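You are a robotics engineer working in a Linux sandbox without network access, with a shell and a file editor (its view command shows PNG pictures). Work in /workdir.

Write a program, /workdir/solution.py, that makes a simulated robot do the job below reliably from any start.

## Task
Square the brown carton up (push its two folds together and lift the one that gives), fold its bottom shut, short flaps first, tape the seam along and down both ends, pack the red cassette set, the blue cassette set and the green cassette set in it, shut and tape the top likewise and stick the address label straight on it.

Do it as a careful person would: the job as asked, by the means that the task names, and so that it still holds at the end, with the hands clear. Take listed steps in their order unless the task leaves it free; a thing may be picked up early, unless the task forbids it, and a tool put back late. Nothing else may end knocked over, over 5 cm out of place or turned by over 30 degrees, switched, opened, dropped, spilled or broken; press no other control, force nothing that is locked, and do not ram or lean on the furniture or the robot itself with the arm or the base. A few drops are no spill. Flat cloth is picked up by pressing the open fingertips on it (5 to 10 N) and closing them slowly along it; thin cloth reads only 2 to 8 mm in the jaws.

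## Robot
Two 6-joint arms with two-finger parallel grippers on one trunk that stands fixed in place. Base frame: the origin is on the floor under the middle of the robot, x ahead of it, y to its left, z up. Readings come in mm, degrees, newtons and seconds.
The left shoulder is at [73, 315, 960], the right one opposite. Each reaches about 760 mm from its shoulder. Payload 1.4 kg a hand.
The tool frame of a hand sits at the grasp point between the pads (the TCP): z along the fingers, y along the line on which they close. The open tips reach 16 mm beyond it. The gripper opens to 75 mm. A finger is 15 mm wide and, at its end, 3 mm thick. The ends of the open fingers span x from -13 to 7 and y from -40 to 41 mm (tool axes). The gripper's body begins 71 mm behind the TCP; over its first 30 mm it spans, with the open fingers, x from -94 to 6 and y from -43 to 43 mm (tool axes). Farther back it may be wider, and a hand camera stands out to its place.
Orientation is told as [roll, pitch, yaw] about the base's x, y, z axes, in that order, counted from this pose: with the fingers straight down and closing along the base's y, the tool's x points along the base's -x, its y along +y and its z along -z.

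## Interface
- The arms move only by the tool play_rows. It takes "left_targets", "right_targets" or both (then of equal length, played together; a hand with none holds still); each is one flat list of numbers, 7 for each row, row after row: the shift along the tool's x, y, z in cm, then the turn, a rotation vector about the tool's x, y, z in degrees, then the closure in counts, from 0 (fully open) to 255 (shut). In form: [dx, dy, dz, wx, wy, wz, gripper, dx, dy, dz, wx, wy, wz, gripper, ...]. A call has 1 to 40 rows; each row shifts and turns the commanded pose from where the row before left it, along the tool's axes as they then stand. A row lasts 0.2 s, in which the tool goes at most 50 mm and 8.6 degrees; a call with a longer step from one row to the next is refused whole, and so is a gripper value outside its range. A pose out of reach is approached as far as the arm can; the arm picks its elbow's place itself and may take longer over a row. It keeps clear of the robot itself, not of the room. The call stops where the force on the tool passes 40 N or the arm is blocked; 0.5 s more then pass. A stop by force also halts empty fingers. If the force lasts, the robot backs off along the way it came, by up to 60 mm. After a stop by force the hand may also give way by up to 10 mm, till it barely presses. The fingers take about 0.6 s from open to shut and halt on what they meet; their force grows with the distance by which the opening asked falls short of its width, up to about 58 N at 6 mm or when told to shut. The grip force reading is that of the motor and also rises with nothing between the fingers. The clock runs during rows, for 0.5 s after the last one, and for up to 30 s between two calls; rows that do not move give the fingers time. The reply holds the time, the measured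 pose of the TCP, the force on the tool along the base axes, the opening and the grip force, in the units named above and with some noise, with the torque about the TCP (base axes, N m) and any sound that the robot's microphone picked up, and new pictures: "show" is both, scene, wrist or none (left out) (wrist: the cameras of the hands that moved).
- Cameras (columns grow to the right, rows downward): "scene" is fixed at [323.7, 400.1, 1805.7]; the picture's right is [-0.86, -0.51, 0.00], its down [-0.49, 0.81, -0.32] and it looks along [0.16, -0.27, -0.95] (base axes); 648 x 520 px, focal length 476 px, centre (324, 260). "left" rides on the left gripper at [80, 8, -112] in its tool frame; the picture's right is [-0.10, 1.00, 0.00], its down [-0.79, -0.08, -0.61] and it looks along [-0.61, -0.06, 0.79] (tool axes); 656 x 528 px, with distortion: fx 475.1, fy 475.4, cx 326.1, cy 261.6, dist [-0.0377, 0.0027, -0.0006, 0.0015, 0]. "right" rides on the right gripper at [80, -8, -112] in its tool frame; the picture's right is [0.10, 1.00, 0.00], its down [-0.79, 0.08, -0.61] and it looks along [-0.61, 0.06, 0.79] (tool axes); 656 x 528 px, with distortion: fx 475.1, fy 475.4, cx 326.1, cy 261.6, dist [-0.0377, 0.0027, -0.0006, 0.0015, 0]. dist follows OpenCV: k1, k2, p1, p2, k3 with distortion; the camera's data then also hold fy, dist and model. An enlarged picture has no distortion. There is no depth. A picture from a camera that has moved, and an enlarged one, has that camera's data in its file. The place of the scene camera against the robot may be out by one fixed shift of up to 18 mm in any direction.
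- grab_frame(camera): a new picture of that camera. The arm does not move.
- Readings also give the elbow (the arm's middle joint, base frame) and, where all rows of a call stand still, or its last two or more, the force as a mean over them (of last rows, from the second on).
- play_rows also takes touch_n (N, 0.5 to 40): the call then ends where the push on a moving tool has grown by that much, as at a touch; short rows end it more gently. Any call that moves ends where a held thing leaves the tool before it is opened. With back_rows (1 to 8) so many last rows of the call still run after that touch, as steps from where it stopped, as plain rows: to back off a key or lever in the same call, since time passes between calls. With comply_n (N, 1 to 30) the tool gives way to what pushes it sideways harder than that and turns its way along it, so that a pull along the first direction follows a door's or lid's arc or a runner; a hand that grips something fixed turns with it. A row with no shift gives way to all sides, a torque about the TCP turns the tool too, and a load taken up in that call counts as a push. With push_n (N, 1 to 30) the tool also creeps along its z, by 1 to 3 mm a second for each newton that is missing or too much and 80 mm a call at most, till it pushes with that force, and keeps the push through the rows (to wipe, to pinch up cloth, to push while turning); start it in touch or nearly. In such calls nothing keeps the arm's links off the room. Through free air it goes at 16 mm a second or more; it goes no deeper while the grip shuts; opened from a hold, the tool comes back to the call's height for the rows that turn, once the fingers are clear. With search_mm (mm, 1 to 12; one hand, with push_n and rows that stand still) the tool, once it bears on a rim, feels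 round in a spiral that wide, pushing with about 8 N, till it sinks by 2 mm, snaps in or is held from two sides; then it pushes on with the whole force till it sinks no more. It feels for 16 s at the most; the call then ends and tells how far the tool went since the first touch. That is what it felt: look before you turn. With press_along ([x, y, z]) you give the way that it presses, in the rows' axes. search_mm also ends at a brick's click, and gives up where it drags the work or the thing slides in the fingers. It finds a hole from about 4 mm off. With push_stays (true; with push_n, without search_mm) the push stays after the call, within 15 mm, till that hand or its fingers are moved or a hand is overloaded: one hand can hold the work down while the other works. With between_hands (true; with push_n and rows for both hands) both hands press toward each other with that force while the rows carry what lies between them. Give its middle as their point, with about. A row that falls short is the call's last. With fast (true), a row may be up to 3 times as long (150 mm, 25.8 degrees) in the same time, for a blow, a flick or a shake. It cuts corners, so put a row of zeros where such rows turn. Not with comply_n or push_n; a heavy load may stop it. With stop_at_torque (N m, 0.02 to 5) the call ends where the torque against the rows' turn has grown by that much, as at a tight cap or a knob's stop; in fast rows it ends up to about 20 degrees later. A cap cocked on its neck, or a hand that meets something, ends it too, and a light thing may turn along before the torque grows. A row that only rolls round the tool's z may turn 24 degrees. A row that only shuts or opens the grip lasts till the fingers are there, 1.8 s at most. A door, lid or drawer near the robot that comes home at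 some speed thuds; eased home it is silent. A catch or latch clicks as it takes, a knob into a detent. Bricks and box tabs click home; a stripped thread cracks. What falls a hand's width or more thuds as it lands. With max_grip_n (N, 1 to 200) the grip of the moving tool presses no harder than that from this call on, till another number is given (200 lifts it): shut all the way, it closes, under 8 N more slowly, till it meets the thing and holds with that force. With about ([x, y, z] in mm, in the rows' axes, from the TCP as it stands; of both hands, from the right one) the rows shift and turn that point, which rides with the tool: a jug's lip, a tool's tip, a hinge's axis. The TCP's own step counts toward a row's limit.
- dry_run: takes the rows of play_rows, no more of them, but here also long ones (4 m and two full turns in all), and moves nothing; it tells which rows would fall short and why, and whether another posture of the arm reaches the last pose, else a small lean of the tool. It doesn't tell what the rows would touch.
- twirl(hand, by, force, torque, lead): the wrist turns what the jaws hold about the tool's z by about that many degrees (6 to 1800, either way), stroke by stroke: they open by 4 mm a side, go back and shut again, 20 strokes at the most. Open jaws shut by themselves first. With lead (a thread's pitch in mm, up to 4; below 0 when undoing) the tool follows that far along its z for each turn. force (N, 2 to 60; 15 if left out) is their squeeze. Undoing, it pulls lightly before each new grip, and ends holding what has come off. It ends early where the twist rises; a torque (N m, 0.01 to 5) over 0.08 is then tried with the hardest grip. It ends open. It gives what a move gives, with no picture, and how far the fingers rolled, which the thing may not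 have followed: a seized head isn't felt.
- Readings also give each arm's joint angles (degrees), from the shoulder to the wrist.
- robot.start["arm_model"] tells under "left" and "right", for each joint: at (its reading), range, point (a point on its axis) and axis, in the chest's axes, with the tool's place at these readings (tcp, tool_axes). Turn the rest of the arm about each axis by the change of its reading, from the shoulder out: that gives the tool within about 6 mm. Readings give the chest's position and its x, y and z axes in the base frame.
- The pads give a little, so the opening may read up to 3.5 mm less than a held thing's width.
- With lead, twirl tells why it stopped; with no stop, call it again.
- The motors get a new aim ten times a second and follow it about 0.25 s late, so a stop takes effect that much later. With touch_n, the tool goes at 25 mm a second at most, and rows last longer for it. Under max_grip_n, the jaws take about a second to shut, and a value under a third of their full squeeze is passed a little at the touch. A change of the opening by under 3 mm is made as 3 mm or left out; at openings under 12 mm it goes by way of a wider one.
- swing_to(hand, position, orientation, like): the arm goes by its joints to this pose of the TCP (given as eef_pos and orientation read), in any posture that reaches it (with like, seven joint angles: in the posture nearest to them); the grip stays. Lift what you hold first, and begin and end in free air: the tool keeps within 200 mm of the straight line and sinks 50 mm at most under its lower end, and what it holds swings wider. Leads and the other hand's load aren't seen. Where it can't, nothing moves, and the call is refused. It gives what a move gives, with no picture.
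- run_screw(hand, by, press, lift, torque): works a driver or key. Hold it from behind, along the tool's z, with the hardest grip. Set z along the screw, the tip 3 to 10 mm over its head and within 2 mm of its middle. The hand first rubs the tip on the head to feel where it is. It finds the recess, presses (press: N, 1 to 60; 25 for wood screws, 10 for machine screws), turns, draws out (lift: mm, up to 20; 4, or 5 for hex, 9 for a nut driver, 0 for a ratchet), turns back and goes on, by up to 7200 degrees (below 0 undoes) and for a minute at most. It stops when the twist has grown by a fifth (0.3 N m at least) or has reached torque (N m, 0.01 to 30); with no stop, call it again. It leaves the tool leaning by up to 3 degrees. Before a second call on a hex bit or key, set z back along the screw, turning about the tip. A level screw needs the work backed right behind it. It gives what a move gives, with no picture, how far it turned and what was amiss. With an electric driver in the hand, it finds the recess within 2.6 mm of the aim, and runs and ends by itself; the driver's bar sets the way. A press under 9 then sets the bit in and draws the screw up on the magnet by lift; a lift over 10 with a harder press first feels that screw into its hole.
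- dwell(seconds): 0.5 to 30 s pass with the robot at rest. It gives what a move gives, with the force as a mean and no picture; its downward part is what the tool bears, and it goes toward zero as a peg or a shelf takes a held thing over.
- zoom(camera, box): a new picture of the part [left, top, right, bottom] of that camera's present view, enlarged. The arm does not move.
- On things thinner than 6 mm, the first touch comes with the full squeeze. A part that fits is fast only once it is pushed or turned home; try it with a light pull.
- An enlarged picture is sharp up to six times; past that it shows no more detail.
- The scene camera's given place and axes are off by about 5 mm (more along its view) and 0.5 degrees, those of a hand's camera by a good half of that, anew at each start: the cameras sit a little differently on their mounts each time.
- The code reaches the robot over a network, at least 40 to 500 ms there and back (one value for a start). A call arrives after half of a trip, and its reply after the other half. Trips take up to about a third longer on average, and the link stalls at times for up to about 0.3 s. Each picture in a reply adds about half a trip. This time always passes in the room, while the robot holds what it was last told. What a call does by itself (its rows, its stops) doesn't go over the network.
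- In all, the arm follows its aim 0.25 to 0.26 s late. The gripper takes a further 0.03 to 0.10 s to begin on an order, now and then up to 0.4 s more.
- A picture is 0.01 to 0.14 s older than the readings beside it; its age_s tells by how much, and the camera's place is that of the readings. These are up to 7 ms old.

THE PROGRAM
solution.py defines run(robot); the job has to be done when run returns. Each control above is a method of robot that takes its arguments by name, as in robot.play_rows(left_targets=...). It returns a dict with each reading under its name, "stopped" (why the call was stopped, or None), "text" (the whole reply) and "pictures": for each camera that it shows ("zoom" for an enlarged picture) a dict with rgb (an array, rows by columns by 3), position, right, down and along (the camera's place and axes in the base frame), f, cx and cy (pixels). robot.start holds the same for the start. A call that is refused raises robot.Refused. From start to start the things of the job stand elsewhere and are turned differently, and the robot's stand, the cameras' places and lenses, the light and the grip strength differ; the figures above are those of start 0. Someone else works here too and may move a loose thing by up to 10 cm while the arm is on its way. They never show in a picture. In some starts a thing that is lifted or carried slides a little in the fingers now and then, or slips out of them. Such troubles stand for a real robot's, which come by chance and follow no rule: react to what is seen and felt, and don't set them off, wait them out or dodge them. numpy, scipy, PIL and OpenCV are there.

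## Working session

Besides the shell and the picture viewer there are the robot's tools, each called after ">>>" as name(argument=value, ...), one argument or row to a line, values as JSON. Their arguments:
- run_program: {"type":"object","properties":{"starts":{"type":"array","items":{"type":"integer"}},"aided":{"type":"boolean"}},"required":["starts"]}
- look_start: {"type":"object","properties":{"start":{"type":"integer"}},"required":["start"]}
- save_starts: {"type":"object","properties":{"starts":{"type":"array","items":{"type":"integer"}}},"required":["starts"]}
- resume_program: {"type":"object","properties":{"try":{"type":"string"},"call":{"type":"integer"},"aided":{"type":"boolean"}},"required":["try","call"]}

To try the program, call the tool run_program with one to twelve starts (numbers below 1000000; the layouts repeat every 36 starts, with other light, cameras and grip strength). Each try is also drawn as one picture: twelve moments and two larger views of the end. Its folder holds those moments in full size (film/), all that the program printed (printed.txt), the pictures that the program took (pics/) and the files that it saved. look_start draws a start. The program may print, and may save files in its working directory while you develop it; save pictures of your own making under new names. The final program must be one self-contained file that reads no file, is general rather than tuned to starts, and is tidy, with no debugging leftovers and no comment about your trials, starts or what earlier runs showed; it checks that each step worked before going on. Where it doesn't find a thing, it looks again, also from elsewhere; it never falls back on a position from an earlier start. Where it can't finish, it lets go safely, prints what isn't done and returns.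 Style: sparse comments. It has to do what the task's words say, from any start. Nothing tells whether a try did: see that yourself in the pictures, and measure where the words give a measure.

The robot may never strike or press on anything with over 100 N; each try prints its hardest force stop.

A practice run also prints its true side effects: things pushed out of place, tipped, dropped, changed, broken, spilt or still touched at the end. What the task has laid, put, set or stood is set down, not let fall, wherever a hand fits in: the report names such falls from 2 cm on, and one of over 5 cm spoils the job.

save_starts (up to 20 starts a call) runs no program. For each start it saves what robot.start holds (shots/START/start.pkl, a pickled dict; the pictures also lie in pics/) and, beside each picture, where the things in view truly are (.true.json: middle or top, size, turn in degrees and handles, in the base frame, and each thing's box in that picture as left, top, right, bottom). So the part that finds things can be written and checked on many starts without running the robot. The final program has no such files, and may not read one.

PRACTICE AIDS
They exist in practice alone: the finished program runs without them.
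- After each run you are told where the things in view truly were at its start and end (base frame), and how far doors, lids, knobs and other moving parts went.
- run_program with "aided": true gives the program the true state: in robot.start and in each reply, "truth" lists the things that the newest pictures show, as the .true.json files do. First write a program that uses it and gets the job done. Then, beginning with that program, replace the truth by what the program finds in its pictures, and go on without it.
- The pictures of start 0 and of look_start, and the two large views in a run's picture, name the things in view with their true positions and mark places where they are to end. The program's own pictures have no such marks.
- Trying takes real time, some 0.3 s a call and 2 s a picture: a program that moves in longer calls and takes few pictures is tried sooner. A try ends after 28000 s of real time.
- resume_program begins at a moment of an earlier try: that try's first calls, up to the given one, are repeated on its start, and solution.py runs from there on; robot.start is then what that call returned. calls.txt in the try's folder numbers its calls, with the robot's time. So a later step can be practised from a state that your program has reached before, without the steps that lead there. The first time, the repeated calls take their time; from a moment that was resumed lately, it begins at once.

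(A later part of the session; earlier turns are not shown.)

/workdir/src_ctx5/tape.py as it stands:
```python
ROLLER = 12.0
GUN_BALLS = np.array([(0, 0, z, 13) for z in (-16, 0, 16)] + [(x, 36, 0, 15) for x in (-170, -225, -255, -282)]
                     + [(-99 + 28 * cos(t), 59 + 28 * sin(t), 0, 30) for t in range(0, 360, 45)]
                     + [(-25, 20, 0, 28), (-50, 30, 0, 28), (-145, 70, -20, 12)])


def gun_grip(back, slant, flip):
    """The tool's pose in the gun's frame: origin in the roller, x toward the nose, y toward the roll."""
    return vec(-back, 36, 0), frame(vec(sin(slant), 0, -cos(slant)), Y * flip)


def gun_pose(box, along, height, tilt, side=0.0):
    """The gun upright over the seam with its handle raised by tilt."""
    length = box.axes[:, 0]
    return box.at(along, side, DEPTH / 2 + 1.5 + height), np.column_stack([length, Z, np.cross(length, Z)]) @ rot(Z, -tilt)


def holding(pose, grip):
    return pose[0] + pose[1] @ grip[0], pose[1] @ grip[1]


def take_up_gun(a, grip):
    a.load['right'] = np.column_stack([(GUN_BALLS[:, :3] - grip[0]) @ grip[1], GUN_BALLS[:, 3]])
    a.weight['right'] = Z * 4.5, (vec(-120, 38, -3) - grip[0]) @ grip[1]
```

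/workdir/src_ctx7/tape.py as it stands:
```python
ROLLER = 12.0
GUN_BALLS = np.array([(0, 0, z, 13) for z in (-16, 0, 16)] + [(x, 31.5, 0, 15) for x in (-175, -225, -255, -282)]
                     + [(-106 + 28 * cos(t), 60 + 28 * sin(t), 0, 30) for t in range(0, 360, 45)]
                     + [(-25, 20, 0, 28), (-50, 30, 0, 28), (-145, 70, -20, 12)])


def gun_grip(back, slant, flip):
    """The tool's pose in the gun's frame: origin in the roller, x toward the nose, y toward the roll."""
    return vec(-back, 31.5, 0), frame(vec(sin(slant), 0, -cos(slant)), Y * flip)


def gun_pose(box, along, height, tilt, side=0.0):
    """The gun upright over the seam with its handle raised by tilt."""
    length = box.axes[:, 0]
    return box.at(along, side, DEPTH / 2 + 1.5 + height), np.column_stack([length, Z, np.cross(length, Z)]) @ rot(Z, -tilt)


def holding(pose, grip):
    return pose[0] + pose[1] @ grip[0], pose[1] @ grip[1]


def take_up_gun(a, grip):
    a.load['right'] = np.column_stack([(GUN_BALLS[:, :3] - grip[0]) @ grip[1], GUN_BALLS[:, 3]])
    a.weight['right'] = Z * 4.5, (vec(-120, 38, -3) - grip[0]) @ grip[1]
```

```bash
cd /workdir; cat src/erect.py src/shut.py
```

```text
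def approach(ps, Rs, backs=(60, 30, 0)):
    """The poses by which the hand comes in along its fingers to the first pose of each path."""
    return ps[:, :1] - np.outer(backs, (1, 1, 1)) * Rs[:, :1, :, 2], repeated(Rs[:, 0], len(backs))


def best_path(plan):
    return [x[np.argmax(plan[0])] for x in plan]


def standing_plan(a, box, spot, blocks):
    """Score, path and hand for pinching the lying carton's upper bottom flap, turning it up and taking it over spot."""
    flap, t, options = (1, 1), np.linspace(0, 1, 25), []
    pitch, on = np.minimum(90, 144 * t), np.clip(1.5 * t - 0.4, 0, 1)
    middles = box.middle + np.outer(on, spot.middle - box.middle)
    middles[:, 2] = TABLE + 74 * cos(pitch) + 120 * sin(pitch) + np.minimum(25, 100 * t)
    along, lean, roll = np.array(list(itertools.product((-50, -25, 0, 25, 50), range(-50, 51, 10), (90, -90))), float).T
    for side, bend in itertools.product(SIDES, (25, 35)):
        swing = wrap(bearing(spot.axes[:, 0]) - bearing(box.axes[:, 0]) + 90 + 90 * SIGN[side])
        track = [box.but(middle=m, axes=R) for m, R in zip(middles, rot(Z, swing * on) @ rot(box.axes[:, 0], -pitch) @ box.axes)]
        bends = np.minimum(0, pitch - bend)
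        ps = np.stack([c.on_flap(flap, angle, 44, along) for c, angle in zip(track, bends)], 1)
        Rs = np.array([c.flap_axes(flap, angle) for c, angle in zip(track, bends)]) @ (rot(X, 180 + lean) @ rot(Z, roll))[:, None]
        score = np.minimum(a.score(side, ps[:, ::3], Rs[:, ::3], 10, blocks, other=False),
                           a.score(side, *approach(ps, Rs), 75, blocks + [box.flap(f) for f in FLAPS if f != flap], other=False) + 3)
        options.append((*best_path((np.minimum(score, 10) - np.abs(along) / 25 - bend / 10 + 2.5, ps, Rs)), side))
    return max(options, key=lambda option: option[0])


def stand_up(b):
    """Stands the tube on its top flaps at the work spot."""
    a, box = b.a, b.box
    score, ps, Rs, side = standing_plan(a, box, b.spot, b.blocks('carton'))
    note('stand', score, side, ps[0], Rs[0][:, 2])
    a.park(OTHER[side], b.blocks())
    a.closure[side] = 0
    a.travel(side, ps[0] - Rs[0][:, 2] * 70, Rs[0], b.blocks())
    a.move(side, ps[0], Rs[0], speed=15)
    a.grip(side, 0, max_grip_n=30)
    spy(b, 'pinched')
    a.play({side: [pose for i in range(len(ps) - 1) for pose in glide((ps[i], Rs[i]), (ps[i + 1], Rs[i + 1]))]})
    spy(b, 'turned')
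    a.shift(side, -Z * 6, speed=3)
    a.feel(side, -Z, 30)
    spy(b, 'lowered')
    a.grip(side, 40)
    a.shift(side, -Rs[-1][:, 2] * 60)
    b.set_box(b.spot.but(shear=box.shear - 4))
    b.see_box((12, 6, 7, 6))


def squaring_plan(a, box, goal, far, blocks):
    """Both hands on the long flaps: they take the tube to the goal and shear it to far and back to square."""
    track = [box] + [box.but(middle=p, axes=R) for p, R in glide((box.middle, box.axes), (goal.middle, goal.axes), 15, 4)]
    if far:
        track += [track[-1].but(shear=angle) for angle in (*np.linspace(box.shear, far, 13)[1:], *[far] * 12, *np.linspace(far, 90, 11))]
    along, lean, roll = np.array(list(itertools.product((-50, -25, 0, 25, 50), range(-50, 51, 10), (90, -90))), float).T
    plans = {}
    for side, flap in zip(SIDES, LONG):
        bends = np.r_[box.folds[FLAPS.index(flap)], np.zeros(len(track) - 1)]
        ps = np.stack([c.on_flap(flap, angle, 46, along) for c, angle in zip(track, bends)], 1)
        Rs = np.array([c.flap_axes(flap, angle) for c, angle in zip(track, bends)]) @ (rot(X, 180 + lean) @ rot(Z, roll))[:, None]
        score = np.minimum(a.score(side, ps[:, ::3], Rs[:, ::3], 10, blocks, other=False),
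                           a.score(side, *approach(ps, Rs), 40, blocks + [box.flap(f) for f in SHORT], other=False))
        Rs = Rs[:, [0, *range(len(track)), -1]]
        ps = np.hstack([ps[:, :1] - 60 * Rs[:, :1, :, 2], ps, ps[:, -1:] - 60 * Rs[:, -1:, :, 2]])
        plans[side] = score - np.abs(along) / 50, ps, Rs
    return a.pair(plans, (36, 36), 40)


def square(b):
    """Works the standing tube's creases until it stays square, at the work spot."""
    a, over = b.a, {1: 140.0, -1: 46.0}
    for _ in range(5):
        box = b.box
        way = 1 if box.shear < 90 else -1
        off = abs(box.shear - 90) > 4.5 and box.under.max() < 45
        if not off and at_spot(box, b.spot):
            return
        score, plans = squaring_plan(a, box, b.spot, over[way] if off else None, b.blocks('carton'))
        note('square', score, box.shear, over[way])
        a.closure = dict.fromkeys(SIDES, counts(40))
        a.travel_both({s: (ps[0], Rs[0]) for s, (ps, Rs) in plans.items()}, parts(b))
        if b.box_moved():
            b.see_box((12, 6, 3, 4))
            continue
        a.play({s: glide(a.aim[s], (ps[1], Rs[1]), 15) + [(ps[1], Rs[1], 255)] for s, (ps, Rs) in plans.items()}, max_grip_n=30)
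        spy(b, 'pinched')
        a.play({s: list(zip(ps, Rs))[1:-1] for s, (ps, Rs) in plans.items()})
        spy(b, 'sheared')
        a.play({s: [(ps[-2], Rs[-2], counts(36))] + glide(a.aim[s], (ps[-1], Rs[-1]), 15) for s, (ps, Rs) in plans.items()})
        b.set_box(box.but(middle=b.spot.middle, axes=b.spot.axes, shear=90 if off else box.shear))
        over[way] += off * np.clip(90 - b.see_box((6, 4, 6, 4)).shear, -10, 10)
    if abs(b.box.shear - 90) > 8:
        raise Trouble('the carton does not stay square')


def at_spot(box, spot):
    return norm((box.middle - spot.middle)[:2]) < 14 and box.axes[:, 0] @ spot.axes[:, 0] > cos(6)
CREASE = 160.0, 390.0
FAR, NEAR, FIRST, SECOND = FLAPS
FAR_FINGER = vec(0, -39, 16)


def poke(box, flap, angles, radius, along):
    """Where a fingertip bears on a flap at these angles, and the force that it takes."""
    angles = np.asarray(angles, float)
    push = -box.flap_axes(flap, angles)[..., 0] * (CREASE[flap[0]] / radius * np.clip(angles / 15, 0, 1))[:, None]
    return box.on_flap(flap, angles, radius, along, 4), push


def tip_path(side, tips, forces, Rs, at=TIP):
    return [braced(side, t - R @ at, R, f, at) for t, f, R in zip(tips, forces, np.broadcast_to(Rs, (len(tips), 3, 3)))]


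def tip_plan(a, side, tips, Rs, blocks, touched, width=0, at=TIP, other=False):
    Rs = repeated(Rs, len(tips)) if Rs.ndim == 3 else Rs
    ps = tips - Rs @ at
    return a.score(side, ps, Rs, width, blocks, touched, other), ps, Rs


def pinch_plan(a, side, box, flap, angles, grips, blocks):
    """The best way to pinch a flap and turn it through these angles: score, positions and axes."""
    along, radius, lean, roll = np.array(list(itertools.product(*grips, (90, -90))), float).T[..., None]
    ps = box.on_flap(flap, angles, radius, along)
    Rs = box.flap_axes(flap, angles) @ rot(X, 180 - lean) @ rot(Z, roll)
    around = blocks + [box.flap(f) for f in FLAPS if f != flap]
    score = np.minimum(a.score(side, ps[:, ::2], Rs[:, ::2], 6, around, [box.body(False)], False),
                       a.score(side, *approach(ps, Rs), 36, around + [box.body(False)], other=False))
    return best_path((score, ps, Rs))


def parts(b):
    """The things on the table, with the carton as its body and its four flaps."""
    return b.blocks('carton') + [b.box.body(False)] + [b.box.flap(f) for f in FLAPS]


def pinch(b, side, p, R):
    b.a.closure[side] = counts(36)
    b.a.reach(side, p - R[:, 2] * 60, R, parts(b))
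    b.a.move(side, p, R, speed=15)
    b.a.grip(side, 0, max_grip_n=30)


def unpinch(a, side, p, R):
    a.move(side, p, R, speed=8)
    a.grip(side, 22)
    a.shift(side, -R[:, 2] * 60, speed=15)


def bearing_down(side, ps, Rs):
    return [braced(side, p, R, -Z * 2, np.zeros(3)) for p, R in zip(ps, Rs)]


def straddle_plan(a, box, blocks):
    """The open left hand leads the near short flap down; the open right hand follows on the far one and spans both."""
    length, across = box.axes.T[:2]
    lead = vec(-12, 0, 8, 15, 22, 30, 38, 45, 52, 60, 70, 80, 90, 100, 100, 100, 100)
    trail = vec(-12, 0, 9, 18, 27, 35, 42, 47, 51, 55, 58, 60, 62, 65, 76, 87, 97)
    ways = {'left': (*poke(box, NEAR, lead, np.interp(lead, (0, 60), (58, 42)), 0), frame(length * sin(54) - Z * cos(54), across), TIP),
            'right': (*poke(box, FAR, trail, 62.5, -25), rot(length, np.interp(trail, (0, 97), (35, 17))) @ frame(-Z, -length), FAR_FINGER)}
    around = blocks + [box.flap(f) for f in LONG]
    score = min(tip_plan(a, s, tips, np.broadcast_to(Rs, (1, len(tips), 3, 3)), around, [], 75, at)[0][0] for s, (tips, _, Rs, at) in ways.items())
    return score, {s: tip_path(s, *way) for s, way in ways.items()}


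def first_plan(a, box, blocks):
    angles = np.linspace(box.folds[2], 76, 13)
    shut_short = box.but(folds=(95, 95, *box.folds[2:]))
    return *pinch_plan(a, 'left', shut_short, FIRST, angles, ((75, 82, 88), (42, 50, 56), (60, 70, 80)), blocks), angles


def fold_short(b):
    """Pushes both short flaps flat; the right hand stays on them."""
    a, box = b.a, b.box
    length = box.axes[:, 0]
    score, paths = straddle_plan(a, box, b.blocks('carton'))
    note('straddle', score, paths['left'][0][1].T @ box.axes)
    a.closure = dict.fromkeys(SIDES, 0)
    a.travel_both({s: (path[0][0] - path[0][1][:, 2] * 50, path[0][1]) for s, path in paths.items()}, parts(b))
    if b.box_moved():
        return False
    a.play({s: glide(a.aim[s], path[0], 15) for s, path in paths.items()})
    a.play(paths)
    for _ in range(4):
        off = (a.point('right') - box.middle) @ length + 1
        note('right', (a.point('right') - box.middle) @ box.axes, 'left', (a.point('left') - box.middle) @ box.axes)
        if abs(off) < 2:
            break
        a.shift('right', -length * off, speed=4)
    spy(b, 'straddled')
    a.shift('left', Z * 15 - length * 15, speed=8)
    a.shift('left', Z * 10 - length * 50)
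    b.set_box(box.but(folds=(97, 97, *box.folds[2:])))
    return True


def fold_long(b, straddled):
    """The left hand folds one long flap over the short ones and holds it while the right hand folds the other."""
    a, box, blocks = b.a, b.box, b.blocks('carton')
    across = box.axes[:, 1]
    score, ps, Rs, bends = first_plan(a, box, blocks)
    note('first', score, (ps[0] - box.middle) @ box.axes, Rs[0].T @ box.axes)
    pinch(b, 'left', ps[0], Rs[0])
    path, (low, high) = bearing_down('left', ps, Rs), np.searchsorted(bends, (42, 66))
    a.play({'left': path[:low + 2]})
    if straddled:
        a.shift('right', Z * 25 - across * 3, speed=8)
        a.shift('right', Z * 75 - across * 15)
    a.play({'left': path[low + 2:] + path[-1:] * 35 + path[high:][::-1]})
    spy(b, 'first')
    b.set_box(box.but(folds=(90, 90, bends[high], box.folds[3])))
    angles = vec(-18, -8, 0, 7, 15, 22, 27, 32, 36, 41, 46, 52, 60, 69, 78, 86) + min(0, box.folds[3]) * np.linspace(1, 0, 16)
    tips, forces = poke(box, SECOND, angles, 60, -62)
    leans = hands(bearing(across) + vec(0, 15, 30), (30, 42), (0,))
    score, _, axes = best_path(tip_plan(a, 'right', tips, leans, blocks, [box.flap(SECOND, angles), box.body(False)]))
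    note('second', score, axes[0].T @ box.axes)
    pushing = tip_path('right', tips, forces, axes)
    a.closure['right'] = 255
    a.travel('right', *pushing[0], parts(b))
    yielding_at = np.interp(angles, (31, 51), (high, low)).round().astype(int)
    holding_back = [braced('left', ps[i], Rs[i], -Z * 2 - f * (0.85, 0.85, 0), np.zeros(3)) for i, f in zip(yielding_at, forces)]
    start = a.pose('left')[0]
    for i, j in ((0, 8), (8, 12), (12, 16)):
        a.play({'right': pushing[i:j], 'left': holding_back[i:j]})
        spy(b, 'second %d' % angles[j - 1])
        note('     left moved', (a.pose('left')[0] - start) @ box.axes, 'right off', (a.point('right') - tips[j - 1]) @ box.axes, 'F', a.force('right') @ box.axes, a.force('left') @ box.axes)
    a.play({'right': pushing[-1:] * 15})
    spy(b, 'second')
    a.play({'right': list(zip(tips - axes @ TIP, axes))[:3:-1], 'left': holding_back[:-4:-1] + path[low:low + 1]})
    unpinch(a, 'left', ps[max(low - 1, 0)], Rs[max(low - 1, 0)])
    a.shift('right', Z * 40 - across * 20)


def shut(b):
    """Folds the upper end's flaps in, the short ones first, till the long ones stay leaning over them."""
    for _ in range(6):
        if b.box.folds[2:].min() > 28:
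            return
        trapped = b.box.folds[2:].max() > 25
        if not trapped:
            square(b)
        elif first_plan(b.a, b.box, b.blocks('carton'))[0] < 0:
            bring_box(b, b.spot)
        if trapped or fold_short(b):
            fold_long(b, not trapped)
            b.set_box(b.box.but(folds=(85, 85, 39, 44)))
        b.see_box((8, 5, 1, 12), [b.box.but(folds=f) for f in ((85, 85, 35, 10), (55, 55, 10, 10))])
    raise Trouble('the flaps do not stay folded')
```

```bash
cd /workdir; cat src/tape.py src/turn.py
```

```text
ROLLER = vec(141, -51.5, 0)
GUN_BALLS = np.array([(0, 0, z, 13) for z in (-16, 0, 16)] + [(x, 31.5, 0, 15) for x in (-175, -225, -255, -282)]
                     + [(-106 + 28 * cos(t), 60 + 28 * sin(t), 0, 30) for t in range(0, 360, 45)]
                     + [(-25, 20, 0, 28), (-50, 30, 0, 28), (-145, 70, -20, 12)])
# The tool's pose in the gun's frame, which has its origin in the roller, x toward the nose and y toward the roll.
GUN_GRIP = vec(-178, 31.5, 0), frame(vec(sin(18), 0, -cos(18)), -Y)
GUN_WEIGHT, GUN_MIDDLE = 4.5, vec(-120, 38, -3)
# The roller's way: along the carton, over its top, the handle's tilt, and the push along the carton and up.
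DOWN_FAR = [(135, 35, 80, 0, 0), (130, -50, 80, 0, 0)]
UP_FAR = [(116, -50, 80, -5, 0), (116, -36, 80, -5, 1.3), (116, -20, 80, -5, 1.3), (116, -4, 80, -5, 1.3)]
OVER_FAR = [(120, -2, 80, 0, 0), (118, 19, 78, 0, 0), (98, 19, 75, 0, 0), (98, 12, 75, 0, -6), (72, 12, 72, -1.5, -6)]
ALONG = [(x, 12, tilt, -1.5, -6) for x, tilt in ((50, 62), (20, 55), (-10, 50), (-40, 45), (-70, 38), (-97, 35))]
OVER_NEAR = [(-104, 16, 35, 0, 0), (-128, 15, 35, 0, 0), (-128, -17, 32, 0, 0)]
DOWN_NEAR = [(-116, -17, 32, 5, 0), (-116, -32, 32, 5, -1.3), (-116, -46, 32, 5, -1.3)]
CUT = [(-122, -46, 32, 0, 0), (-124, -46, 50, 0, 0), (-140, -25, 50, 0, 0), (-140, 90, 55, 0, 0)]


def gun_pose(box, along, height, tilt):
    """The gun upright over the seam with its handle raised by tilt."""
    length = box.axes[:, 0]
    return box.at(along, 0, DEPTH / 2 + 1.5 + height), np.column_stack([length, Z, np.cross(length, Z)]) @ rot(Z, -tilt)


def gun_load():
    return np.column_stack([(GUN_BALLS[:, :3] - GUN_GRIP[0]) @ GUN_GRIP[1], GUN_BALLS[:, 3]])


def gun_way(box, way):
    return map(np.array, zip(*(holding(gun_pose(box, *k[:3]), GUN_GRIP) for k in way)))


def taping_plan(a, box, blocks):
    ps, Rs = gun_way(box, DOWN_FAR + OVER_FAR[3:] + ALONG[1::2] + OVER_NEAR[2:] + DOWN_NEAR[2:] + CUT[1:])
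    return a.score('right', ps[None], Rs[None], 22, blocks, [box.body(False)], False, gun_load())


def gun_on_table(b):
    return vec(*b.gun[:2], TABLE + 29) + rot(Z, b.gun[2]) @ ROLLER, rot(Z, b.gun[2])


def gun_again(b, views):
    """Where the gun lies now, first sought where it lay."""
    others = b.solids('gun')
    pose = best_fit(lambda k: gun_parts(*k)[:1], [b.gun], (4, 4, 2), views, 'red', [*others, gun_parts(*b.gun)[1]], 4, least=0.6)
    return find_gun(views, others) if pose is None else pose


def gun_reach(b):
    """The hand's pose at the lying gun. Far out the fingers lean, and the gun rolls into line with them as it rises.

    Also returns how far the handle has to rise for that."""
    (p, R), leans = holding(gun_on_table(b), GUN_GRIP), np.arange(0, 37, 4)
    ps, Rs = p + np.outer(sin(leans), Z * 6), rot(heading(b.gun[2]), leans) @ R
    score = b.a.score('right', ps[:, None] + np.outer((0, 75), Z), repeated(Rs, 2), 52, b.blocks('gun', 'carton'), other=False)
    best = np.argmax(np.minimum(score, 8) - leans / 8)
    note('gun lean', leans[best], score[best])
    return ps[best], Rs[best], 38 * sin(leans[best])


def take_gun(b):
    """Lifts the gun by its handle."""
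    a = b.a
    for _ in range(5):
        old, (p, R, _) = b.gun, gun_reach(b)
        a.closure['right'] = counts(52)
        a.reach('right', p + Z * 75, R, b.blocks())
        pose = gun_again(b, [b.e.hand('right'), b.e.scene(p, 450)])
        note('gun', old, pose)
        b.set_gun(b.search('tape gun', lambda views: gun_again(b, views), p, ['right']) if pose is None else pose)
        if pose is None or norm(b.gun - old) > 12:
            continue
        p, R, rise = gun_reach(b)
        a.move('right', p + Z * 45, R)
        a.move('right', p, speed=12)
        a.settle('right', p, np.zeros(3), 1.5)
        if 17 < a.grip('right', 0, max_grip_n=12) < 27 + rise:
            a.play({'right': [(p + Z * rise * share, R) for share in (0.3, 0.6, 1, 1)]}, max_grip_n=200)
            a.hold('right', gun_load(), GUN_WEIGHT, (GUN_MIDDLE - GUN_GRIP[0]) @ GUN_GRIP[1])
            del b.things['gun']
            a.play({'right': glide(a.aim['right'], (p + Z * 35, R), 8) + glide((p + Z * 35, R), (p + Z * 70, R), 15)})
            note('gun lifted', a.opening('right'), np.degrees(np.arccos(-R[2] @ GUN_GRIP[1][2] * -1)))
            return
        a.grip('right', 52)
        a.move('right', p + Z * 75, R)
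    raise Trouble('the tape gun could not be gripped')


def put_gun_back(b):
    a, (p, R, rise) = b.a, gun_reach(b)
    a.reach('right', p + Z * 60, R, b.blocks())
    a.move('right', p + Z * (rise + 8), speed=12)
    a.shift('right', -Z * 6, speed=3)
    a.hold('right', None)
    a.play({'right': [(p + Z * (rise - 1), R)] * 2 + [(p + Z * rise * share, R, counts(52 - 30 * share)) for share in np.linspace(0.9, 0, 8)]})
    a.shift('right', Z * 80)
    b.set_gun(b.gun)


class Roller:
    """Leads the gun's roller over the carton; slip is where it truly is less where it reads, in the carton's axes."""

    def __init__(self, b):
        self.b, self.slip, self.at = b, np.zeros(3), -GUN_GRIP[0] @ GUN_GRIP[1]

    def pose(self, along, height, tilt, push, lift):
        box = self.b.box
        p, R = holding(gun_pose(box, along, height, tilt), GUN_GRIP)
        return braced('right', p - box.axes @ self.slip, R, box.axes[:, 0] * push + Z * lift, self.at)

    def miss(self, along, height, *_):
        """What the roller lacks of that place, in the carton's axes."""
        box = self.b.box
        return (gun_pose(box, along, height, 0)[0] - self.b.a.point('right', self.at)) @ box.axes - self.slip

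    def follow(self, way):
        """Returns how many lengths of tape were heard to come off the roll."""
        a, stops = self.b.a, [self.b.a.aim['right']] + [self.pose(*k) for k in way]
        if a.play({'right': through(stops, 8, 4, self.at)}):
            raise Blocked('the tape gun is held up')
        gspy(self.b, GUN_GRIP, way[-1]); note('      slip', self.slip, 'miss', self.miss(*way[-1]), a.heard)
        return a.heard.count('rip')

    def press(self, place, axis):
        """Presses on a face, which shows where the roller is along that axis."""
        rips = self.follow([place])
        self.slip[axis] += np.clip(self.miss(*place)[axis], -14, 14)
        return rips + self.follow([place])

    def line_up(self, place):
        """Lines the roller up with the seam, by the camera of the hand that holds the flaps."""
        b, sides = self.b, np.arange(-60, 60.1, 0.5)
        view, box = b.e.hand('left'), b.box
        turns, spans = np.arange(-8, 8.1, 0.5), np.arange(-20, 96, 2.0)
        lines = box.at(0, 0, DEPTH / 2 + 1.5) + (rot(Z, turns) @ box.axes[:, 0])[:, None] * spans[:, None]
        strips = lines[:, None] + np.outer(sides, box.axes[:, 1])[:, None]
        light, free = (vec(*(view.sample(image, strip) for strip in strips)) for image in (view.tones()[..., 1], view.free))
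        dips = ((ndimage.median_filter(light, (1, 31, 1)) - light) * ndimage.minimum_filter1d(free, 15, 1)).mean(-1)
        turn, side = np.unravel_index(np.argmax(ndimage.uniform_filter1d(dips, 5)), dips.shape)
        note('seam', turns[turn], sides[side], dips.max())
        if dips.max() > 0.12:
            b.set_box(box.but(middle=box.at(0, sides[side], 0), axes=rot(Z, turns[turn]) @ box.axes))
        box, roller = b.box, b.a.point('right', self.at)
        lines = (roller - box.axes[:, 0] * 12 + np.outer(np.arange(-4, 16), Z))[:, None] + np.outer(sides, box.axes[:, 1])
        tape = view.sample(view.mask('tape'), lines).mean(0)
        match = np.convolve(tape, np.r_[[-1] * 16, [1] * 100, [-1] * 16] / 100, 'same')
        note('roller', sides[np.argmax(match)], match.max())
        if match.max() > 0.4:
            self.slip[1] = sides[np.argmax(match)]

    def tape_wall(self, clear, way):
        """Rolls over a wall; if no tape comes, again a little to either side."""
        for side in (0, 7, -14):
            self.slip[1] += side
            self.follow(clear)
            if self.press(way[0], 0) + self.follow(way[1:]):
                return True
            self.follow([(clear[-1][0], *way[-1][1:3], 0, 0)])
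            clear = clear[-1:]
        self.slip[1] += 7
        return False


def hold_shut(b):
    """Presses both long flaps down with the open left hand; returns whether they lie flat."""
    a, box = b.a, b.box
    length, across = box.axes.T[:2]
    side = 0.5 * FLAP * (sin(box.folds[3]) - sin(box.folds[2]))
    heights, widths = vec(135, 105, 90, 75, 64, 56, 51, 50), vec(75, 75, 75, 70, 62, 54, 48, 48)
    tips = np.array([box.at(-20, side * share, h) for share, h in zip(np.clip((heights - 60) / 45, 0, 1), heights)])
    leans = np.array([frame(length * sin(t) - Z * cos(t), across) for t in (40, 45, 35)])
    scores, ps, Rs = tip_plan(a, 'left', tips, leans, b.blocks('carton'), [box.body(False)], 75, other=True)
    score, _, axes = best_path((np.minimum(scores, (8, 7, 3)), ps, Rs))
    note('hold', score, axes[0].T @ box.axes)
    path = tip_path('left', tips, np.outer((0, 0, 3, 7, 10, 11, 12, 12), -Z), axes)
    a.closure['left'] = 0
    a.travel('left', *path[0], parts(b))
    if b.box_moved(['left']):
        return False
    a.play({'left': [(*pose, counts(width)) for pose, width in zip(path, widths) for _ in range(2)]})
    spy(b, 'held')
    note('tips', (a.point('left') - box.middle) @ box.axes)
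    b.set_box(box.but(folds=(90, 90, 90, 90)))
    return a.point('left')[2] < box.middle[2] + DEPTH / 2 + 12


def pressing_plan(a, box, blocks):
    """The shut left hand bears on the top beside the seam, clear of the gun's way."""
    way = OVER_FAR[-1:] + ALONG[::2] + ALONG[-1:] + DOWN_NEAR[-1:] + CUT[1::2]
    right = arm_balls('right', inverse('right', *gun_way(box, way))[0], 22, gun_load())
    leans = hands(bearing(-box.axes[:, 1]) + vec(0, 15, 30, 45, 60), (25, 40, 55), range(-180, 1, 45))
    options = []
    for along in (-20, 20):
        score, ps, Rs = tip_plan(a, 'left', np.array([box.at(along, 57, h) for h in (95, 50)]), leans, blocks, [box.body(False)])
        apart = gap_between(arm_balls('left', inverse('left', ps[:, 1:], Rs[:, 1:])[0], 0), right).min(-1)
        options.append(best_path((np.minimum(np.minimum(score, apart / 2 - 2), 9) - 2 * Rs[:, 0, 2, 2] - 1, ps, Rs)))
    return max(options, key=lambda option: option[0])


def press_top(b):
    a = b.a
    score, ps, Rs = pressing_plan(a, b.box, b.blocks('carton'))
    note('press', score, (ps[1] - b.box.middle) @ b.box.axes, Rs[0].T @ b.box.axes)
    a.closure['left'] = 255
    a.travel('left', ps[0], Rs[0], b.blocks())
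    a.move('left', ps[1] + Z * 8, speed=12)
    a.move('left', *braced('left', ps[1], Rs[1], -Z * 13), speed=4)


def lay_strip(b):
    """Lays one strip up the far wall, along the seam and down the near wall; returns whether all of it was heard."""
    a, roller = b.a, Roller(b)
    a.reach('right', *roller.pose(*DOWN_FAR[0]), parts(b))
    a.level('right')
    if not hold_shut(b):
        return False
    roller.line_up(DOWN_FAR[0])
    if not roller.tape_wall(DOWN_FAR, UP_FAR):
        roller.follow(DOWN_FAR[::-1])
        return False
    roller.follow(OVER_FAR[:3])
    rips = roller.press(OVER_FAR[3], 2) + roller.follow(OVER_FAR[4:])
    lift_off(a, 'left', b.box)
    press_top(b)
    spy(b, 'pressed')
    rips += roller.follow(ALONG[:-1])
    roller.slip[2] += np.clip(roller.miss(*ALONG[-2])[2], -10, 10)
    edge = ALONG[-1][0] + roller.miss(*ALONG[-2])[0]
    rips += roller.follow([(edge, *ALONG[-1][1:])])
    roller.slip[0] -= 9
    whole = roller.tape_wall(OVER_NEAR, DOWN_NEAR)
    roller.follow(CUT)
    return whole and rips >= 6


def lift_off(a, side, box):
    """Takes a hand that presses on the carton's top off it."""
    p, R = a.pose(side)
    if p[2] < box.middle[2] + DEPTH / 2 + 45:
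        a.move(side, p + Z * 10, R, speed=5)
        a.shift(side, Z * 15 - R[:, 2] * 55)


def near_end_bare(b):
    """Whether the left camera sees bare card where the strip should end."""
    box = b.box
    length, across = box.axes.T[:2]
    points = box.at(-LENGTH / 2 - 3.5, 0, DEPTH / 2) - np.outer((12, 20, 28), Z)
    view = b.e.look('left', points[1], b.blocks(), bearing(length), 40, 330)
    rows = points[:, None] + np.outer((-50, -42, -34, -12, 0, 12, 34, 42, 50), across)
    step = vec(-0.5, 1, -0.5) @ view.sample(view.tones(), rows).reshape(3, 3, 3, 3).mean((0, 2))
    note('near end', norm(step - step.mean()) * 100, unit(points[1] - view.p) @ length * 100)
    return view.sample(view.free, rows).min() > 0.9 and unit(points[1] - view.p) @ length > 0.5 and norm(step - step.mean()) < 0.05


def tape(b):
    """Tapes the upper end's seam and puts the gun back."""
    a, blocks = b.a, b.blocks('carton')
    for _ in range(4):
        whole = False
        if min(taping_plan(a, b.box, blocks)[0], pressing_plan(a, b.box, blocks)[0]) < 3:
            bring_box(b, b.spot)
        try:
            take_gun(b)
            try:
                whole = lay_strip(b)
            except Blocked:
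                a.shift('right', Z * 110)
            note('strip', whole)
            lift_off(a, 'left', b.box)
            a.park('left', b.blocks())
            put_gun_back(b)
        except Slipped:
            a.hold('right', None)
            a.shift('right', Z * 60)
            lift_off(a, 'left', b.box)
            b.set_gun(b.search('tape gun', lambda views: gun_again(b, views), gun_on_table(b)[0]))
        b.see_box((8, 5, 1, 0.1 if whole else 10), [] if whole else [b.box.but(folds=(85, 85, 45, 45))])
        if whole and (FAKE or not near_end_bare(b)):
            return
    raise Trouble('the seam does not get taped')
PACKING_PLACE, TURNING_PLACE, PADDLES = (440, 45, 0), (455, 10, 0), {'left': 48, 'right': 0}


def lowest(box):
    """How far the carton's middle lies over its lowest point."""
    body = box.body()
    return np.abs(body.axes[2]) @ body.size / 2 + (box.middle - body.middle)[2] - 1


def carrying_plan(a, box, goal, pitch, blocks):
    """An open and a shut hand on the long walls raise the carton's near side by pitch and set it down at goal (x, y, yaw).

    The fingers stay nearly level, or their tips would slide on the card.
    Returns the score, each hand's path, the carton's turns along it and the carton at its end."""
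    across, t = box.axes[:, 1], np.r_[0, np.linspace(0, 1, 25), 1]
    on, checked = np.clip(1.3 * t - 0.15, 0, 1), np.r_[0, 1:26:3, 26]
    turns = rot(Z, wrap(goal[2] + 90 - bearing(across)) * on) @ rot(across, pitch * on)
    middles = box.middle + np.outer(on, vec(*goal[:2], 0) - box.middle)
    middles[:, 2] = TABLE + vec(*(lowest(box.but(axes=R @ box.axes)) for R in turns))
    middles[:, 2] += np.minimum(16 if pitch else 8, 110 * np.minimum(t, 1 - t))
    touched = middles + turns @ box.axes[:, 2] * (24 if middles[-1, 2] < TABLE + 70 else 8)
    slabs = Block(middles[checked, None], turns[checked] @ box.axes, (LENGTH + 8, WIDTH + 8, 250))
    ahead, spans, plans = np.cross(across, Z), WIDTH / 2 + np.r_[28, np.full(25, 5), 28], {}
    lean, rise, flip = np.array(list(itertools.product((35, 45, 55, 65, 72, 77, 84), range(-90, 151, 15), (1, -1))), float).T[..., None]
    for side in SIDES:
        inward = across * SIGN[side]
        fingers = inward * sin(lean) + cos(lean) * (ahead * sin(rise) - Z * cos(rise))
        Rs = turns @ np.array([frame(z, y) for z, y in zip(fingers, flip * (ahead * cos(rise) + Z * sin(rise)))])[:, None]
        Rs = Rs[Rs[..., 2, 2].min(1) > -0.23]
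        ps = touched - turns @ inward * spans[:, None] - Rs @ TIP
        plans[side] = a.score(side, ps[:, checked], Rs[:, checked], PADDLES[side], blocks, [slabs], other=False), ps, Rs
    return *a.pair(plans, PADDLES.values(), 15), turns, box.but(middle=middles[-1], axes=turns[-1] @ box.axes)


def carry_box(b, plan, squeeze=8):
    """Carries the carton between both hands as planned and finds it again."""
    a, (score, plans, turns, end), start = b.a, plan, b.box
    note('carry', score, start.middle, end.middle, [Rs[0][:, 2] for _, Rs in plans.values()])
    inward = {s: turns @ start.axes[:, 1] * SIGN[s] for s in SIDES}
    a.closure = {s: counts(width) for s, width in PADDLES.items()}
    a.travel_both({s: (ps[0], Rs[0]) for s, (ps, Rs) in plans.items()}, parts(b))
    if b.box_moved():
        b.see_box((12, 6, 0.5, 2))
        return
    free = {s: list(zip(*plan)) for s, plan in plans.items()}
    held = {s: [braced(s, *pose, n * squeeze) for pose, n in zip(free[s], inward[s])] for s in SIDES}
    span = lambda: norm(a.point('left') - a.point('right'))
    a.play({s: glide(*free[s][:2], steps=3) + glide(free[s][1], held[s][1], steps=5) for s in SIDES})
    note('span', (a.point('left') - start.middle) @ start.axes, (a.point('right') - start.middle) @ start.axes)
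    spy(b, 'squeezed')
    width, now = span(), 15
    if not a.play({s: path[2:16] for s, path in held.items()}) and span() > width - 5:
        note('span', width, span()); spy(b, 'half')
        a.play({s: path[16:-1] + [(path[-1][0] - Z * 3, path[-1][1]) for path in [path[:-1]] * 2] for s, path in held.items()})
        now = -2
    note('span', width, span()); spy(b, 'carried')
    a.play({s: glide(a.aim[s], free[s][now], steps=4) + glide(free[s][now], (free[s][now][0] - inward[s][now] * 23, free[s][now][1]), steps=3)
            for s in SIDES})
    b.set_box(end)
    b.see_box((10, 5, 0.5, 3), [start.but(middle=vec(*end.middle[:2], start.middle[2]))])


def place_of(box):
    return vec(*box.middle[:2], bearing(box.axes[:, 1]) - 90)


def bring_box(b, spot, enough=lambda box: False):
    """Moves the standing carton to the spot, or only till it stands well enough."""
    for _ in range(5):
        if at_spot(b.box, spot) or enough(b.box):
            return
        goals = np.linspace(place_of(spot), place_of(b.box), 4)[:3]
        carry_box(b, best_carry(b, goals[:1 + 2 * (abs(goals[0, 2] - goals[2, 2]) > 10)], 0, lambda end: 9))


def best_carry(b, goals, pitch, suits):
    """The plan to the first of the goals that the arms manage well and that suits what follows, else the best."""
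    blocks, best = b.blocks('carton'), (-np.inf, None)
    for goal in goals:
        plan = carrying_plan(b.a, b.box, goal, pitch, blocks)
        rim = outline(Block((*goal[:2], TABLE + 30), goal[2], np.abs(rot(Z, -goal[2]) @ plan[3].axes) @ (LENGTH, WIDTH, DEPTH)))
        score = min(plan[0], inside(b.table, rim).min() + 35, gap(rim, blocks[1:]) - 30)
        if score > best[0]:
            best = max(best, (min(score, suits(plan[3])), plan), key=lambda option: option[0])
        if best[0] > 4:
            break
    note('best', best[0])
    return best[1]


def near(place):
    return np.add(place, sorted(itertools.product((0, -15, 15, 30), (0, -25, 25, 50), (0, -7, 7)), key=lambda d: norm(d * vec(1, 0.7, 3))))


def turn_over(b):
    """Turns the carton onto its taped bottom in two quarter turns."""
    a, box = b.a, b.box
    b.set_box(Carton(box.middle, box.axes * (-1, 1, -1), 180 - box.shear, under=(90, 90, 90, 90)))
    blocks = b.blocks('carton', *ORDER)
    turnable = lambda box: carrying_plan(a, box, place_of(box), 90, blocks)[0]
    for _ in range(8):
        up = b.box.axes[2, 2]
        if up > 0.5:
            return
        if up < -0.5:
            plan = best_carry(b, near(TURNING_PLACE)[:12], 90, turnable)
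        else:
            plan = best_carry(b, near(PACKING_PLACE), 90, lambda end: packing_score(a, end, blocks) + 2)
        carry_box(b, plan if plan[0] > 1 else best_carry(b, near(TURNING_PLACE), 0, turnable))
    raise Trouble('the carton does not get turned over')
```

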